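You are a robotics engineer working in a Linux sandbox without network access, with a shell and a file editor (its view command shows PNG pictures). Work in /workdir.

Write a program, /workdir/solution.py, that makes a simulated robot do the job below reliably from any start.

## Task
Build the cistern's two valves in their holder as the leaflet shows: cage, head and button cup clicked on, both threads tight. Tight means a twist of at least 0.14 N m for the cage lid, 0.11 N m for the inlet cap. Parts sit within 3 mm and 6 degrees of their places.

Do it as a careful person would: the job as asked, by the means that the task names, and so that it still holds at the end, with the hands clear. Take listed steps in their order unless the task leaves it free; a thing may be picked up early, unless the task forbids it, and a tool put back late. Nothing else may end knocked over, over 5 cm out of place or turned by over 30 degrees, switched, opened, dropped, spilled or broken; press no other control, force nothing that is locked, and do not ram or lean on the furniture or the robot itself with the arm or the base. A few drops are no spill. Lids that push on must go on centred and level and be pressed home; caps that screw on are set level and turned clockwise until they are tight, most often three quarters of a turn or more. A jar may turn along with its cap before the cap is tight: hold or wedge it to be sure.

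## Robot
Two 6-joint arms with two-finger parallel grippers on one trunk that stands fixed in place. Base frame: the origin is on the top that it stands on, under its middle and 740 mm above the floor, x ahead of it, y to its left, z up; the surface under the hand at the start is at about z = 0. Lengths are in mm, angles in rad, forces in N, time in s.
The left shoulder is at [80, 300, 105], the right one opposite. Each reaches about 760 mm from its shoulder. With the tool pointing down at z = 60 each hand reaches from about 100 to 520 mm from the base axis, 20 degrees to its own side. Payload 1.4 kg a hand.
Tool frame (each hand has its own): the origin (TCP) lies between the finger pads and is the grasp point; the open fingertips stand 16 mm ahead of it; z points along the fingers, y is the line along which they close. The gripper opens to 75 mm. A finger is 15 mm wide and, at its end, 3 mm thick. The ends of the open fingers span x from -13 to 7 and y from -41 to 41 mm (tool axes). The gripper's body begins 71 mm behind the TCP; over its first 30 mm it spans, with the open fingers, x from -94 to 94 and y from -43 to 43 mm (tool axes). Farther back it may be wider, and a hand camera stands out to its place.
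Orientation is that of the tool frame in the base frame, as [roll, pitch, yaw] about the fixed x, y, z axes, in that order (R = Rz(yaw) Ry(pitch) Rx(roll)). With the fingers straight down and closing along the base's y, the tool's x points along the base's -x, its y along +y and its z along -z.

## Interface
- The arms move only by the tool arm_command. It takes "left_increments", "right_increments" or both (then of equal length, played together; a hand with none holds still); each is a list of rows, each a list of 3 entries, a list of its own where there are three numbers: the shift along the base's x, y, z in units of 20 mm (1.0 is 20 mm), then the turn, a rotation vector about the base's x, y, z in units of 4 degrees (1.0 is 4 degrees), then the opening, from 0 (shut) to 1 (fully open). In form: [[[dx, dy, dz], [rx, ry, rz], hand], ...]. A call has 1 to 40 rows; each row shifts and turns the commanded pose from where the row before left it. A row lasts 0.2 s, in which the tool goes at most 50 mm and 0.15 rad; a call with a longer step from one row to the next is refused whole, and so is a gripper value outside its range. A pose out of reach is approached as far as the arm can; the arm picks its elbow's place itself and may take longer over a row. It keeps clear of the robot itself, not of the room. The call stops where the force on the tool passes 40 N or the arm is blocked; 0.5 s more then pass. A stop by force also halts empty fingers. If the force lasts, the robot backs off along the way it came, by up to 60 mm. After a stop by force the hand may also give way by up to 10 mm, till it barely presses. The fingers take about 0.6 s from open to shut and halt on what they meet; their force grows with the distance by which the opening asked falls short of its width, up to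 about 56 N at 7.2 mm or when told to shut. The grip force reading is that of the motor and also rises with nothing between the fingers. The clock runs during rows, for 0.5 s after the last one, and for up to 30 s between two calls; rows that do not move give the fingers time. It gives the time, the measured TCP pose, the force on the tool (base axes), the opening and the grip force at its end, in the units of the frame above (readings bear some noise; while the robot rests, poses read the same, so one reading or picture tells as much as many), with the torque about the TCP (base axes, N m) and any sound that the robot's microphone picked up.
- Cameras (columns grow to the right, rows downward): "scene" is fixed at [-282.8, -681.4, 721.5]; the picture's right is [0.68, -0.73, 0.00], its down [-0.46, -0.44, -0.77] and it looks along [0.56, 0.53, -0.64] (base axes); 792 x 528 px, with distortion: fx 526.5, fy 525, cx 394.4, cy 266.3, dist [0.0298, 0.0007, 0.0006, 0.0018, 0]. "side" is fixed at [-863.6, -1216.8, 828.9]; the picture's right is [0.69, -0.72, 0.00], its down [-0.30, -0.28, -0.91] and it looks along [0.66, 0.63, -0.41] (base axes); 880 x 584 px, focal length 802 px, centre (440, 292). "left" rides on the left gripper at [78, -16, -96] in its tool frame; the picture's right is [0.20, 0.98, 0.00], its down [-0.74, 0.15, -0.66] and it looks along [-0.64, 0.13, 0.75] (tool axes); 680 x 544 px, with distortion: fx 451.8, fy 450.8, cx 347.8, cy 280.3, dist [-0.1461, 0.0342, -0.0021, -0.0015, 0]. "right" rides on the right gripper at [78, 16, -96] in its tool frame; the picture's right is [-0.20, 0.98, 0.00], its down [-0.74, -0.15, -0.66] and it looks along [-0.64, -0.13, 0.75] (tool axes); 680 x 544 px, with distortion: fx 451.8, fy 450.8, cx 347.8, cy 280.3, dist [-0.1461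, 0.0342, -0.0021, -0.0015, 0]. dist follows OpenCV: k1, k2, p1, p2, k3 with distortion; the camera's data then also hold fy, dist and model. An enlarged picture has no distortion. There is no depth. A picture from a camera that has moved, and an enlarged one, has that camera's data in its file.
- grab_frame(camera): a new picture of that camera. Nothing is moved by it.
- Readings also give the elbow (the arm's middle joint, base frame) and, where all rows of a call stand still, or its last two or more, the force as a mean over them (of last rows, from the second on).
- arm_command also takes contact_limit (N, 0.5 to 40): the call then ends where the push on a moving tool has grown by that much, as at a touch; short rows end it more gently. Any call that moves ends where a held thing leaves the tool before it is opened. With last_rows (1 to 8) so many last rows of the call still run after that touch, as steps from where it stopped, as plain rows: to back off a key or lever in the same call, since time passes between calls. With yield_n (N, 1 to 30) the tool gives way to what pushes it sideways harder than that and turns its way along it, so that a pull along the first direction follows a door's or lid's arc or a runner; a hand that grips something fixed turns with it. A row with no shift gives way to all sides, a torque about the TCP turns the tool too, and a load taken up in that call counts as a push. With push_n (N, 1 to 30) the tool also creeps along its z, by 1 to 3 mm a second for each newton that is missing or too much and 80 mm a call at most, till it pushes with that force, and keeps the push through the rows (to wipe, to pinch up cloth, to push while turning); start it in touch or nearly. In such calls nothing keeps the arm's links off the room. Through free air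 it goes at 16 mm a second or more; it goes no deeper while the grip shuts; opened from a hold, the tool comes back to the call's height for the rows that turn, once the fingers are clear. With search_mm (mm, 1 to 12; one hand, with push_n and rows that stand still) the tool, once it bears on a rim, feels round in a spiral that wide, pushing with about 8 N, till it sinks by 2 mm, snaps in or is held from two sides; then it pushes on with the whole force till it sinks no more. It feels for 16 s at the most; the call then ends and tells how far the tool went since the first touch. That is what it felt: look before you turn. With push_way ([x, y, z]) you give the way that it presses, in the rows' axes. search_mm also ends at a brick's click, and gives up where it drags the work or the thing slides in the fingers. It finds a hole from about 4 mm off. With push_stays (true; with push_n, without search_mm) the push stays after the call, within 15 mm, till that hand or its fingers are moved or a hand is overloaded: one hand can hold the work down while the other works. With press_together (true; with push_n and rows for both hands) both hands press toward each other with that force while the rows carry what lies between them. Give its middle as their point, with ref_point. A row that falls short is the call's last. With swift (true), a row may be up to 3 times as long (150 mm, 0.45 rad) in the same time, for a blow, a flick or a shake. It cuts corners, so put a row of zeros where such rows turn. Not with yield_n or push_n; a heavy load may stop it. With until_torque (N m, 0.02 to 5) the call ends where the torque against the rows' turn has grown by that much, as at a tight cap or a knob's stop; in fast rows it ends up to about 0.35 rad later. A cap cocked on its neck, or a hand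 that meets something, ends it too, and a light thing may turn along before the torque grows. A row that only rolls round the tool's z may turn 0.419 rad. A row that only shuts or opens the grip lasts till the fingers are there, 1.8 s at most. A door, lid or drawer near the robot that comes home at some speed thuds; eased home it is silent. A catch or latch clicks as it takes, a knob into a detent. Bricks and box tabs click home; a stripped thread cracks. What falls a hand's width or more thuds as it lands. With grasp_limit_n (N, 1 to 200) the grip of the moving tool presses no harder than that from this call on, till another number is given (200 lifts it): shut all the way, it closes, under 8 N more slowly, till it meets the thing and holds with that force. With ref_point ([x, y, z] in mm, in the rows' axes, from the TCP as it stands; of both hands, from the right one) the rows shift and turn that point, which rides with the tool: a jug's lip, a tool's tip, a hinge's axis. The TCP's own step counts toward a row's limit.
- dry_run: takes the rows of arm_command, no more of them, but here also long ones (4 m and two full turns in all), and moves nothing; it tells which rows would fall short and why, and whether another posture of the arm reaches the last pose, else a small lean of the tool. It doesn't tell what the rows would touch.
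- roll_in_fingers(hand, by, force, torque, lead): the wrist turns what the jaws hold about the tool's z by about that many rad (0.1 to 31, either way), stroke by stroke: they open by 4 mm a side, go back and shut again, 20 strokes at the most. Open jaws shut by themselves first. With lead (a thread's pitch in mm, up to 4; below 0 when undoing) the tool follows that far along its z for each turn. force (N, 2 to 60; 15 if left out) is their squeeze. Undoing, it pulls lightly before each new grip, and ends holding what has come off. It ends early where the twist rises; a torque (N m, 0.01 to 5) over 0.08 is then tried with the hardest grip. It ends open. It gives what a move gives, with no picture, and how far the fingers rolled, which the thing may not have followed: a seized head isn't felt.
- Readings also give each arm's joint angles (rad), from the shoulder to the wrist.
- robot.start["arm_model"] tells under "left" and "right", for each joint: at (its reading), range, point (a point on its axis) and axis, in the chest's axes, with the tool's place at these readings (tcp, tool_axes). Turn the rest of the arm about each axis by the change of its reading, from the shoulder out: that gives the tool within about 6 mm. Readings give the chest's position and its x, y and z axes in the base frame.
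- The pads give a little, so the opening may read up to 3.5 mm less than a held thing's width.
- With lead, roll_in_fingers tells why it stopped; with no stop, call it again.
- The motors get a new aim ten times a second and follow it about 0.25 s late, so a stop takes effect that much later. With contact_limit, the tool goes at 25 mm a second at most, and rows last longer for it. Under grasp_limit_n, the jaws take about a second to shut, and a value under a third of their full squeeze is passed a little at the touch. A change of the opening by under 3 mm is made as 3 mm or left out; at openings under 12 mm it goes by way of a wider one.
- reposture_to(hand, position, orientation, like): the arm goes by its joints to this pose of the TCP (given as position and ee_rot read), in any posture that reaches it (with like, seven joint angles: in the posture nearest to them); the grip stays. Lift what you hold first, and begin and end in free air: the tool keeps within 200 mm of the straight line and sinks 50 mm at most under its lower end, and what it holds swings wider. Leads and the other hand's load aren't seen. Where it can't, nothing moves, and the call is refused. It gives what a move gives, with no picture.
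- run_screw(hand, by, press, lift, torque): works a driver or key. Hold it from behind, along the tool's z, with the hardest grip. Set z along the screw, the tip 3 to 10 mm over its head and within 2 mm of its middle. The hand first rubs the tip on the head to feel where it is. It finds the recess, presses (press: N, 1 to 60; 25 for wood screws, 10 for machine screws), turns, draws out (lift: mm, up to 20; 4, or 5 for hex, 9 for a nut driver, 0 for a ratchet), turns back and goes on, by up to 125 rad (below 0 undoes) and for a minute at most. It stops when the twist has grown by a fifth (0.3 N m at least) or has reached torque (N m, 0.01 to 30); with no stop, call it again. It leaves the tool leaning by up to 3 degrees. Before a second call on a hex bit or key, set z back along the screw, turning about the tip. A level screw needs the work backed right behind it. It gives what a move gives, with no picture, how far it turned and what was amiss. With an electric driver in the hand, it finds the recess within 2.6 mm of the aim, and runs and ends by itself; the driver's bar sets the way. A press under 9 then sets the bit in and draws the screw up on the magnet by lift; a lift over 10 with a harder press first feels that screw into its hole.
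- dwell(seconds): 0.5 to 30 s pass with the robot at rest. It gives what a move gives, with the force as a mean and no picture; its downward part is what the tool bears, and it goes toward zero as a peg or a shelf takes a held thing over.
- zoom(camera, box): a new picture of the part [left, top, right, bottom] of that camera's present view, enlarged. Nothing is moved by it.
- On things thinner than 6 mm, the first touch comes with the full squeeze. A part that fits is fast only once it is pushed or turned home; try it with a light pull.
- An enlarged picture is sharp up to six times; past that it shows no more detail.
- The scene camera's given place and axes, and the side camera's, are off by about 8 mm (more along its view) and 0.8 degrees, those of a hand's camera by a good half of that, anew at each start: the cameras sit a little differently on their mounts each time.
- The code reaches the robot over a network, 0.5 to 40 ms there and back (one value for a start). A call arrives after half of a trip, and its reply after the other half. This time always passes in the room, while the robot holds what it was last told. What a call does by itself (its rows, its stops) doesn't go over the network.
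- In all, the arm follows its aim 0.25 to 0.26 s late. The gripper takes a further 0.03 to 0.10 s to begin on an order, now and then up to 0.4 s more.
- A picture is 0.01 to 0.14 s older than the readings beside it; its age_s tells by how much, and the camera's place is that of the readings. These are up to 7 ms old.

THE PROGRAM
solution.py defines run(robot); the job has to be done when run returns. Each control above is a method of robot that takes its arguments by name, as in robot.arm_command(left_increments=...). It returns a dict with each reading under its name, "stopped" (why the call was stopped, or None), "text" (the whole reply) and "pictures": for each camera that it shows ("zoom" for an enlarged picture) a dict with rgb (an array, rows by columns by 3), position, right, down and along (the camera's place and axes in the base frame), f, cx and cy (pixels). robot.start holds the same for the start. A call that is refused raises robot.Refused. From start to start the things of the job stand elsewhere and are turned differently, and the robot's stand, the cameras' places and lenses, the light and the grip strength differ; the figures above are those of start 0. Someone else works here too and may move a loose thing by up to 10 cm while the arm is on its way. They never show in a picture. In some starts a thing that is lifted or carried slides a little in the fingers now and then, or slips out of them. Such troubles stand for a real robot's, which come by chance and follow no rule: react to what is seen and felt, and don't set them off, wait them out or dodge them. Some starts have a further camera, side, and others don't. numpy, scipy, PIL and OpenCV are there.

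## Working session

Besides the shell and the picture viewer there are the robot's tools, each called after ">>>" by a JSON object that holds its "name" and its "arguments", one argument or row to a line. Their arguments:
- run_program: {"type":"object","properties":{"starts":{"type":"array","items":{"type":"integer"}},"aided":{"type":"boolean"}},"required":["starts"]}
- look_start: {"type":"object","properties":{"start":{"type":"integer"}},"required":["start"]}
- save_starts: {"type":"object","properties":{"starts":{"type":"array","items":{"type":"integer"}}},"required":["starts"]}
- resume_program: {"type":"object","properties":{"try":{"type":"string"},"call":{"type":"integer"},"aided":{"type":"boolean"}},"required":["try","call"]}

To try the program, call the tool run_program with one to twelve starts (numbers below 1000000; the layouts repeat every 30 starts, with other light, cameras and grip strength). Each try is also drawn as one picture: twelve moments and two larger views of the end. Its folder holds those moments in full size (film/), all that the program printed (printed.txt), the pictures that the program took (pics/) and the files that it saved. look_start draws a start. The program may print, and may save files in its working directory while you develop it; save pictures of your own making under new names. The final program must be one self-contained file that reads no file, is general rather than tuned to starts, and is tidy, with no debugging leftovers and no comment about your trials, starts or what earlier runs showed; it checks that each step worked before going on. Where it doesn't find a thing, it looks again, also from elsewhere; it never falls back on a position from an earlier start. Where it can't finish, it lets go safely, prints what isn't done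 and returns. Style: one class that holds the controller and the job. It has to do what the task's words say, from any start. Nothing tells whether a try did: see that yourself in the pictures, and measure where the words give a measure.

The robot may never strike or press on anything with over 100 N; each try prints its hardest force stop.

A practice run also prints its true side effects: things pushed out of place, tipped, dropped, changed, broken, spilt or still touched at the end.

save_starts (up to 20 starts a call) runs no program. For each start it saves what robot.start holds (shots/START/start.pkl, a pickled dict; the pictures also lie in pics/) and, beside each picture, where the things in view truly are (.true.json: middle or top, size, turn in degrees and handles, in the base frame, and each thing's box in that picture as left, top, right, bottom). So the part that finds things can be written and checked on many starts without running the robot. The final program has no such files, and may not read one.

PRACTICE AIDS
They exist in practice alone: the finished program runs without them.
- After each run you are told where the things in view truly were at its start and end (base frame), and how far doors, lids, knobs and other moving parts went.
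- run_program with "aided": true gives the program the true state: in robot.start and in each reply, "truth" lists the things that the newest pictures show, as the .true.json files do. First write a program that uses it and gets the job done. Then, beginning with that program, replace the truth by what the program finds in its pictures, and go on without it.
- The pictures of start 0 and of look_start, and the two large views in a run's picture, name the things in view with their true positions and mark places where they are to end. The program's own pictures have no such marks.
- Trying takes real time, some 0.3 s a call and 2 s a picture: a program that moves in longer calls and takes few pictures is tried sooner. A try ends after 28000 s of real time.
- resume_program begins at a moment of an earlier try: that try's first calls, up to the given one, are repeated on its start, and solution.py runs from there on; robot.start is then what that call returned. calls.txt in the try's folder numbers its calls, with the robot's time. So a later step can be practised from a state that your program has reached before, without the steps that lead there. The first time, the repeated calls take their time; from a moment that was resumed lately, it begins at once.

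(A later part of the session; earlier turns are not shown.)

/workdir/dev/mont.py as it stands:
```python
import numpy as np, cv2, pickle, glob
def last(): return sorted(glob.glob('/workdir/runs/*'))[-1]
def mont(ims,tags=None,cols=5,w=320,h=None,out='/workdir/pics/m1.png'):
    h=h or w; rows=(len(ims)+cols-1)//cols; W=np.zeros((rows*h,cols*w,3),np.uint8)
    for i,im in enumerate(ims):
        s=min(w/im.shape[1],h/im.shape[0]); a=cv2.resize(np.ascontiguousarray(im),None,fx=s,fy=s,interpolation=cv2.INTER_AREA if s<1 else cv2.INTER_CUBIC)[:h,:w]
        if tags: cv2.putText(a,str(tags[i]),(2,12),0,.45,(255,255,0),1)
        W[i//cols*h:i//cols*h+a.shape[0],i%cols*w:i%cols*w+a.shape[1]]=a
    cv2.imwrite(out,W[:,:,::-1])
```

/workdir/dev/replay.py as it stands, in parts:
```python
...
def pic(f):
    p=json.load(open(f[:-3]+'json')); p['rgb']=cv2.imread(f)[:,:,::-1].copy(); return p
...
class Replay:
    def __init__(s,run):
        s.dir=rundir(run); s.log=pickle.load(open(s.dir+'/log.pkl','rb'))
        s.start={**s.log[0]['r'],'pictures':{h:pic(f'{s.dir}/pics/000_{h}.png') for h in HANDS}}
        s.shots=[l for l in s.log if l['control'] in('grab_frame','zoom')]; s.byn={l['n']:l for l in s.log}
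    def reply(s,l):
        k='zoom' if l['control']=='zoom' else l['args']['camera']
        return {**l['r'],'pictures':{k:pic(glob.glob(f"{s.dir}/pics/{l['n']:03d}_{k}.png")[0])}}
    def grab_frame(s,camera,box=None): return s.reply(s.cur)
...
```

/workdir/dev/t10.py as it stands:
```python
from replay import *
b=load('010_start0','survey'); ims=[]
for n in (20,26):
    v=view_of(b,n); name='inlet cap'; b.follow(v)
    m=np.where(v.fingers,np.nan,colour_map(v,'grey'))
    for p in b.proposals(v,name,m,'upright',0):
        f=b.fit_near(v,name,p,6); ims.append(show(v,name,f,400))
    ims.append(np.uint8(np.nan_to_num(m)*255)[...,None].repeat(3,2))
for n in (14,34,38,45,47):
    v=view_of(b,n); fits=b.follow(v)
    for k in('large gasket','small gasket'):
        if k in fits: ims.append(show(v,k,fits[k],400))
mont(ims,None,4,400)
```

```bash
cd /workdir/dev; export OMP_NUM_THREADS=1; python - <<'E'
s=open('replay.py').read()
s=s.replace("s.byn={l['n']:l for l in s.log}","s.byn={l['n']:l for l in s.log}\n        fs=sorted([f for f in glob.glob(s.dir+'/pics/*.png') if '/000_' not in f],key=lambda f:int(f.split('/')[-1].split('_')[0]))\n        for l,f in zip(s.shots[::-1],fs[::-1]): l['file']=f")
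s=s.replace('''pic(glob.glob(f"{s.dir}/pics/{l['n']:03d}_{k}.png")[0])''',"pic(l['file'])")
open('replay.py','w').write(s)
E
python t10.py
```

```text
Traceback (most recent call last):
  File "/workdir/dev/t10.py", line 7, in <module>
    f=b.fit_near(v,name,p,6); ims.append(show(v,name,f,400))
                                         ~~~~^^^^^^^^^^^^^^
  File "/workdir/dev/replay.py", line 22, in show
    c=f.uv.mean(0); half=max(np.ptp(f.uv,axis=0).max()*.62,25); k=size/2/half
      ^^^^
AttributeError: 'NoneType' object has no attribute 'uv'
```

View /workdir/pics/m1.png

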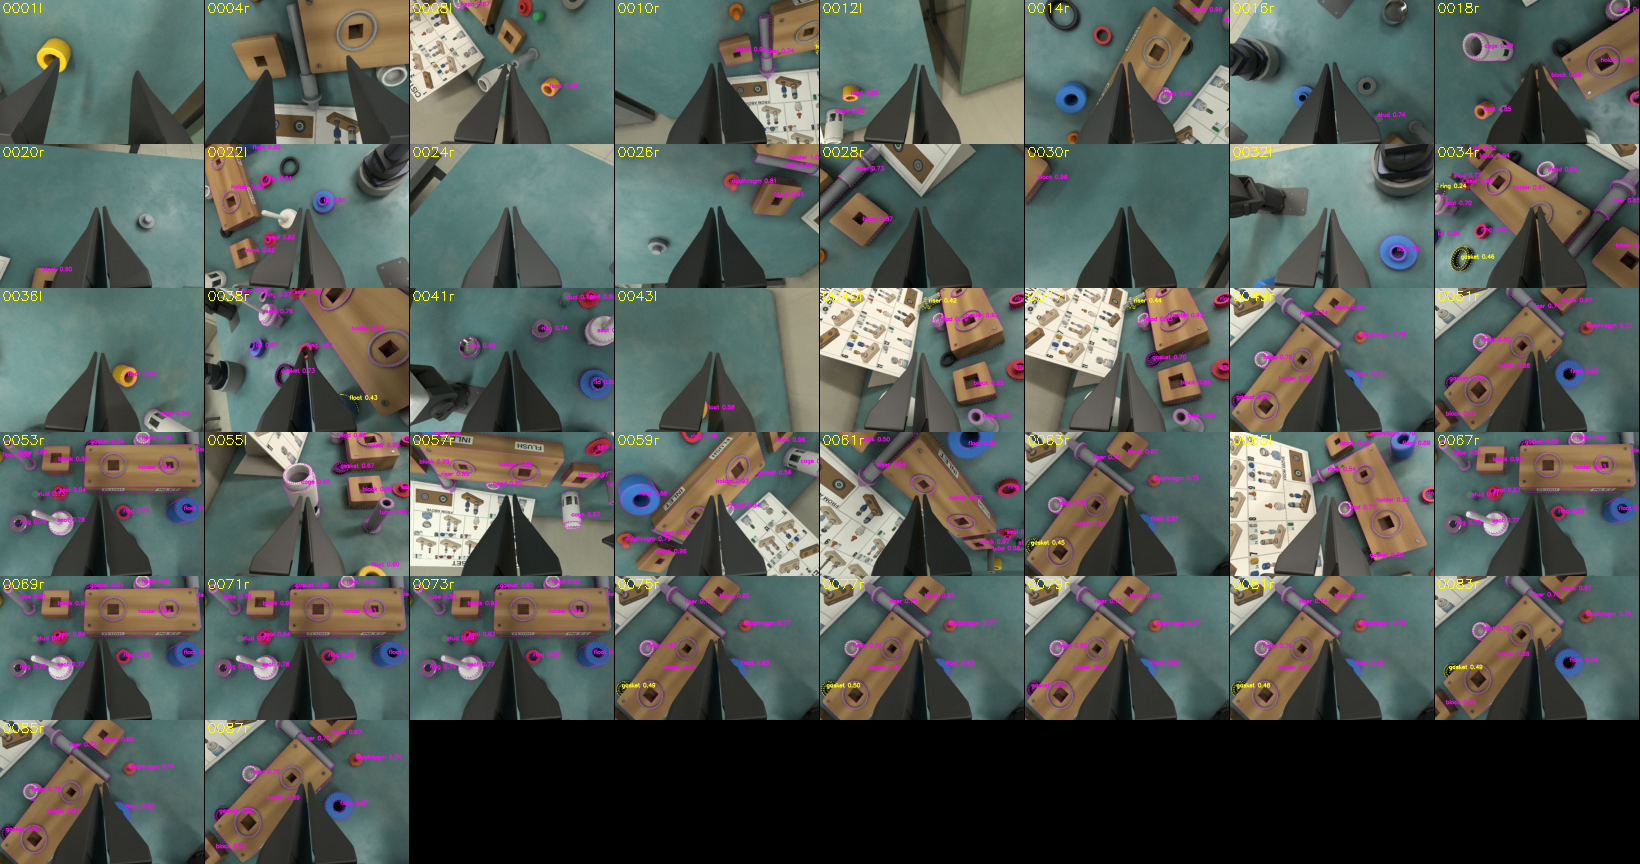

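```bash
cd /workdir; wc -l src/*.py dev/*.py
```

```text
   270 src/1_base.py
   361 src/2_shapes.py
   181 src/3_more.py
   158 src/4_core.py
   415 src/5_see.py
   128 src/6_plan.py
   155 src/7_act.py
    25 dev/arm1.py
    31 dev/arm2.py
    53 dev/ba.py
    20 dev/ba1.py
   160 dev/ba2.py
     5 dev/build.py
     5 dev/e_survey.py
    45 dev/exp.py
    60 dev/fing.py
    49 dev/harness.py
    39 dev/kin.py
     9 dev/mont.py
     7 dev/mv.py
    48 dev/refine.py
    16 dev/refine2.py
    32 dev/replay.py
  1668 dev/sol.py
    21 dev/t1.py
    13 dev/t10.py
     4 dev/t2.py
    16 dev/t3.py
    15 dev/t4.py
     9 dev/t5.py
     6 dev/t6.py
    26 dev/t7.py
    19 dev/t8.py
    13 dev/t9.py
    98 dev/vis0.py
  4180 total
```

```bash
cd /workdir; cat src/1_base.py
```

```text
"""Builds the cistern's inlet valve and flush valve in their holder.

The hand cameras fit shape models to everything on the table. The same sightings calibrate the arms, whose
readings are a few degrees off. Each part is then picked up, measured in the fingers, set on its place and
checked, in the leaflet's order. Lengths are in mm, angles in rad and poses are 4 x 4 matrices.
"""
from functools import lru_cache
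from types import SimpleNamespace
from typing import NamedTuple

import cv2
import numpy as np
from scipy import sparse
from scipy.sparse.linalg import spsolve
from scipy.spatial.transform import Rotation

cv2.setNumThreads(1)

# ---------------------------------------------------------------- the robot

HANDS = ('left', 'right')
ARM_BASE = {'left': (60, 300, 0), 'right': (60, -300, 0)}
UPPER_ARM, FOREARM, ELBOW_BEND, WRIST, HAND_LENGTH, TCP_OFFSET = 264, 252.24, .2402, 74, 166.3, 44
JOINT_MIN = np.array([-2.58, -1.535, .3, -1.535, -1.535, -2.059])
JOINT_MAX = np.array([2.58, 2.059, 3.054, 1.535, 1.535, 2.059])
# Expected size of an arm's errors: joint offsets, tilt and shift of its base and of its tool, sag of 4 joints.
ARM_ERRORS = np.array([.025] * 6 + [.02, .02, 5, 5, 5] + [.006, .006, 2, 2, 2] + [.001, .001, .006, .006])
PLAY = np.array([.003] * 3 + [.6] * 3)      # what remains of the tool's pose error once these are known
STIFFNESS = np.array([110, 110, 110, 20, 20, 20])   # of the joints, N m / rad
FULL_OPENING = 75
# Cross sections of a finger: z, front x, back x, and the inner and outer y beyond half the opening.
FINGER = np.array([[14.35, 4.94, -5.77, 0, 2.92], [.85, 4.98, -18.2, .04, 5.25], [-13.4, 5.33, -31, .9, 7.7],
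                   [-50.5, 5.13, -66.8, 3.55, 23.45], [-57.3, 3.8, -95, 3.24, 24.45]])
BODY_ROW = 470                              # below this row a hand camera sees its own gripper

# ---------------------------------------------------------------- the things

# Round parts: colour and half cross section (radius, height), standing the way they are built in.
PARTS = {
    'large gasket': ('black', [(20.6, 0), (28, 0), (28, 9.4), (27.2, 10.2), (21.6, 10.2), (20.6, 9.1)]),
    'small gasket': ('black', [(12.1, 0), (19.9, 0), (19.9, 8.8), (19.1, 9.6), (13.3, 9.6), (12.1, 8.4)]),
    'inlet riser': ('grey', [(0, 22), (11.7, 22), (11.7, 32), (20, 32), (20, 37.8), (13.3, 37.8), (13.3, 87.2),
                             (10.5, 87.2), (10.5, 189.8), (8.4, 192), (0, 192)]),
    'valve seat': ('white', [(0, 22), (19.7, 22), (19.7, 32.8), (28, 32.8), (28, 39.7), (23.3, 39.7), (23.3, 49.3),
                             (21.9, 50.7), (5.1, 50.7), (5.1, 151), (3.4, 152.9), (0, 152.9)]),
    'height ring': ('red', [(11, 0), (16.8, 0), (16.8, 13.9), (11.9, 13.9), (11, 12.6)]),
    'flush seal': ('red', [(5.4, 0), (20.9, 0), (20.9, 3.4), (9.3, 3.4), (9.3, 15.7), (6.1, 15.7), (5.4, 15)]),
    'lift tube': ('grey', [(5.3, 0), (17, 0), (17, 3.3), (10.9, 3.3), (10.9, 84.3), (9.7, 85.7), (6.1, 85.7),
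                           (5.3, 85.1)]),
    'inlet float': ('blue', [(11.3, 0), (25.5, 0), (27, 1.5), (27, 45), (24.6, 47.7), (13, 47.7), (11.3, 45.9)]),
    'flush float': ('yellow', [(11.6, 0), (20.5, 0), (21.5, 1), (21.5, 34), (20.2, 35.7), (12.9, 35.7), (11.6, 34.1)]),
    'inlet head': ('white', [(0, 0), (16, 0), (16, 19.6), (21.1, 19.6), (21.1, 25.7), (18, 25.7), (18, 36.7),
                             (17.2, 37.7), (14.8, 37.7), (14.8, 23.7), (0, 23.7)]),
    'valve cage': ('white', [(25.6, 0), (28, 0), (28, 105.9), (23.6, 105.9), (23.6, 119.8), (21, 119.8), (21, 104),
                             (25.6, 104)]),
    'inlet diaphragm': ('orange', [(0, 0), (13.2, 0), (13.2, 3.8), (5.9, 3.8), (5.9, 25), (4.8, 26.1), (0, 26.1)]),
    'inlet cap': ('grey', [(0, 0), (22.4, 0), (22.4, 15.1), (11.2, 15.1), (11.2, 28), (10, 29.7), (0, 29.7)]),
    'cage lid': ('blue', [(8.9, 0), (28.1, 0), (28.1, 15.4), (12.9, 15.4), (12.9, 26.4), (11.8, 27.7), (8.9, 27.7)]),
    'button cup': ('chrome', [(0, 0), (17, 0), (17, 13.4), (24.7, 13.4), (24.7, 26.7), (22.8, 26.7), (21.6, 25.4),
                              (21.6, 14.8), (0, 14.8)]),
    'full flush ring': ('chrome', [(9.5, 0), (20.2, 0), (20.9, .7), (20.9, 20), (19.7, 21.6), (10.6, 21.6),
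                                   (9.5, 20.3)]),
    'half flush stud': ('green', [(0, 0), (7.8, 0), (8.7, .9), (8.7, 29.2), (7.8, 30.4), (0, 30.4)]),
}
PEGS = {'inlet riser': 7.8, 'valve seat': 12.9}     # half side of the square peg under the part
PEG_LENGTH = 22
HOLDER_TOP = 39.6
FLUSH, INLET = 68, -68                              # the sockets along the holder, whose x axis points to the leaflet
BLOCKS = {'flush block': (14, 218), 'inlet block': (8.5, -213)}     # half side of the socket, y beside the holder
LEAFLET_WIDTH, LEAFLET_HEIGHT, LEAFLET_LEAN = 425, 305, .54


class Step(NamedTuple):
    on: str             # what the part goes on
    seat: float         # the height of its foot there, once it is home
    entry: float        # the height at which the two first meet
    joint: str
    holds: tuple        # the heights at which the fingers may take it
    force: float        # their squeeze
    y: float = 0


# The leaflet's steps in their order.
STEPS = {
    'large gasket': Step('holder', HOLDER_TOP, 42.5, 'laid', (9, 7.5), 5, FLUSH),
    'small gasket': Step('holder', HOLDER_TOP, 42.5, 'laid', (9, 7.5), 5, INLET),
    'inlet riser': Step('holder', 17.6, 49.6, 'peg', (70, 100, 120, 140, 160), 40, INLET),
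    'valve seat': Step('holder', 17.6, 50, 'peg', (100, 85, 115, 70, 130), 40, FLUSH),
    'height ring': Step('inlet riser', 87.2, 192, 'slid', (8,), 20),
    'flush seal': Step('valve seat', 50.7, 152.9, 'slid', (11,), 20),
    'lift tube': Step('valve seat', 66.4, 152.9, 'slid', (45, 60, 72), 25),
    'inlet float': Step('inlet riser', 101.1, 192, 'slid', (28, 38), 20),
    'flush float': Step('lift tube', 3.3, 86.5, 'slid', (20, 28), 20),
    'inlet head': Step('inlet riser', 172, 192, 'click', (32.7, 21), 45),
    'valve cage': Step('valve seat', 39.7, 152.9, 'click', (75, 90, 60), 45),
    'inlet diaphragm': Step('inlet head', 23.7, 37.7, 'laid', (21,), 12),
    'inlet cap': Step('inlet head', 25.7, 49.8, 'thread', (8, 22.2), 20),
    'cage lid': Step('valve cage', 105.9, 119.8, 'thread', (8, 22.4), 20),
    'button cup': Step('cage lid', 15.4, 27.7, 'click', (19,), 45),
    'full flush ring': Step('button cup', 14.8, 26.7, 'laid', (19, 11), 20),
    'half flush stud': Step('full flush ring', 0, 21.6, 'laid', (28, 16), 15),
}

# Hues as log(red / green) and log(blue / green), both taken relative to the table.
HUES = {'table': (0, 0), 'plain': (.28, -.01), 'wood': (.52, -.36), 'red': (1.28, -.01), 'orange': (.84, -.86),
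        'yellow': (.46, -1.28), 'green': (-.5, -.5), 'blue': (-.35, .47)}
TABLE_HUE = (-.29, -.04, 4.7)
BRIGHTNESS = {'black': (-9, -.3), 'grey': (-.8, .7), 'white': (-.5, 9), 'chrome': (-9, 9)}
FOUND, TRACKED = .6, .5                     # the quality that a fit needs for a new thing and for a known one
# How far a thing may be from the pose that it is noted at: turns and shifts about x, y and z.
STANDING = (.003, .003, 10, 100, 100, .2)
LOOSE = (.2, .2, 10, 100, 100, 10)
BUILT_IN = (.02, .02, .1, 2, 2, 3)
IN_HAND = (.012, .05, .08, 2, .5, 2)        # y along the fingers' closing line, z along the part

# ---------------------------------------------------------------- poses


def shift(x, y=None, z=None):
    """Translation by (x, y, z), or by an array of such vectors."""
    p = np.asarray(x, float) if y is None else np.stack(np.broadcast_arrays(x, y, z), -1)
    pose = np.tile(np.eye(4), p.shape[:-1] + (1, 1))
    pose[..., :3, 3] = p
    return pose


def turn(axis, angle):
    """Rotation about 'x', 'y' or 'z' by an angle or an array of angles."""
    i, j = {'x': (1, 2), 'y': (2, 0), 'z': (0, 1)}[axis]
    pose = np.tile(np.eye(4), np.shape(angle) + (1, 1))
    pose[..., i, i] = pose[..., j, j] = np.cos(angle)
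    pose[..., j, i] = np.sin(angle)
    pose[..., i, j] = -pose[..., j, i]
    return pose


def twist(e):
    """Pose from a rotation vector and a shift."""
    e = np.asarray(e, float)
    pose = shift(e[..., 3:])
    pose[..., :3, :3] = Rotation.from_rotvec(e[..., :3].reshape(-1, 3)).as_matrix().reshape(e.shape[:-1] + (3, 3))
    return pose


def change(a, b):
    """Turn and shift, in base axes, that take pose a to pose b."""
    spin = b[..., :3, :3] @ np.swapaxes(a[..., :3, :3], -1, -2)
    spin = Rotation.from_matrix(spin.reshape(-1, 3, 3)).as_rotvec().reshape(spin.shape[:-1])
    return np.concatenate([spin, b[..., :3, 3] - a[..., :3, 3]], -1)


def changed(pose, e):
    """The pose after a turn about its own origin and a shift, both in base axes."""
    out = twist(e) @ pose
    out[..., :3, 3] = pose[..., :3, 3] + np.asarray(e)[..., 3:]
    return out


def inverse(pose):
    return np.linalg.inv(pose)


def apply(pose, points):
    points = np.asarray(points, float)
    if points.ndim == 1:
        return pose[..., :3, :3] @ points + pose[..., :3, 3]
    return points @ np.swapaxes(pose[..., :3, :3], -1, -2) + pose[..., None, :3, 3]


def adjoint(pose):
    """Carries a small twist from the frame 'pose' into the frame that 'pose' is given in."""
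    out = np.zeros(pose.shape[:-2] + (6, 6))
    out[..., :3, :3] = out[..., 3:, 3:] = pose[..., :3, :3]
    out[..., 3:, :3] = np.cross(pose[..., :3, 3:], pose[..., :3, :3], axis=-2)
    return out


def norm(v):
    return np.linalg.norm(v, axis=-1)


def unit(v):
    return v / (norm(v)[..., None] + 1e-12)


def wrap(angle, period=2 * np.pi):
    return (angle + period / 2) % period - period / 2


def leaning(azimuth, tilt):
    """Tool pointing down, its fingers leaning by tilt towards the azimuth (camera on the low side)."""
    return turn('z', azimuth) @ turn('y', np.pi - np.asarray(tilt))


# ---------------------------------------------------------------- arm kinematics

def other_hand(hand):
    return HANDS[1 - HANDS.index(hand)]


def links(hand, q):
    """Frames at the shoulder, elbow, two wrist joints and the tool for joint angles q."""
    q = np.moveaxis(q, -1, 0)
    shoulder = shift(ARM_BASE[hand]) @ turn('z', q[0]) @ shift(20, 0, 105) @ turn('y', q[1])
    elbow = shoulder @ shift(0, 0, UPPER_ARM) @ turn('y', q[2] - ELBOW_BEND)
    pitch = elbow @ shift(0, 0, FOREARM) @ turn('y', q[3] + ELBOW_BEND)
    yaw = pitch @ shift(0, 0, WRIST) @ turn('x', q[4])
    return shoulder, elbow, pitch, yaw, yaw @ turn('z', q[5]) @ shift(TCP_OFFSET, 0, HAND_LENGTH)


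def forward(hand, q):
    return links(hand, q)[-1]


def joints(hand, pose):
    """Joint angles for tool poses; poses out of reach give a straight elbow, which is out of range."""
    x, y, z = np.moveaxis(apply(pose, (-TCP_OFFSET, 0, -HAND_LENGTH)) - ARM_BASE[hand], -1, 0)
    base = np.arctan2(y, x)
    m = turn('z', -base) @ pose
    pitch = np.arctan2(m[..., 0, 2], m[..., 2, 2]) % (2 * np.pi)
    out, up = np.hypot(x, y) - 20 - WRIST * np.sin(pitch), z - 105 - WRIST * np.cos(pitch)
    bend = np.arccos(np.clip((out ** 2 + up ** 2 - UPPER_ARM ** 2 - FOREARM ** 2) / (2 * UPPER_ARM * FOREARM), -1, 1))
    lift = np.arctan2(out, up) - np.arctan2(FOREARM * np.sin(bend), UPPER_ARM + FOREARM * np.cos(bend))
    return np.stack([base, lift, bend + ELBOW_BEND, pitch - lift - bend - ELBOW_BEND,
                     -np.arcsin(np.clip(m[..., 1, 2], -1, 1)), np.arctan2(m[..., 1, 0], m[..., 1, 1])], -1)


def joint_margin(q):
    return np.minimum(q - JOINT_MIN, JOINT_MAX - q).min(-1)


def joint_errors(q, errors):
    """How far the joints truly are from their readings: an offset, and sag under the weight they carry."""
    upper, fore, pitch = q[..., 1], q[..., 1] + q[..., 2] - ELBOW_BEND, q[..., 1:4].sum(-1)
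    wrist = np.sin(pitch) * (.9 + .57 * np.cos(q[..., 4]))
    elbow = wrist + 4.85 * np.sin(fore)
    zero = 0 * wrist
    load = np.stack([zero, elbow + 8.25 * np.sin(upper), elbow, wrist, .57 * np.cos(pitch) * np.sin(q[..., 4]), zero], -1)
    return errors[..., :6] + load * errors[..., [16, 16, 17, 18, 19, 19]]


def mount_errors(hand, errors):
    """Where the arm's base and its tool truly are, relative to where they should be."""
    def pose(e):
        return twist(np.insert(e, 2, 0, axis=-1))
    return shift(ARM_BASE[hand]) @ pose(errors[..., 6:11]) @ inverse(shift(ARM_BASE[hand])), pose(errors[..., 11:16])


def true_links(hand, q, errors):
    base, tool = mount_errors(hand, errors)
    *frames, last = links(hand, q + joint_errors(q, errors))
    return [base @ frame for frame in (*frames, last @ tool)]


def true_pose(hand, q, errors):
    return true_links(hand, q, errors)[-1]


def joint_twists(hand, q):
    """How the tool turns and shifts with each joint (6 x 6, a joint to a row)."""
    return change(forward(hand, q)[None], forward(hand, q + 1e-4 * np.eye(6))) / 1e-4


def true_joints(hand, pose, errors):
    """The joint readings at which the tool truly is at the pose."""
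    base, tool = mount_errors(hand, errors)
    q = joints(hand, inverse(base) @ pose @ inverse(tool))
    return q - joint_errors(q - errors[:6], errors)
```

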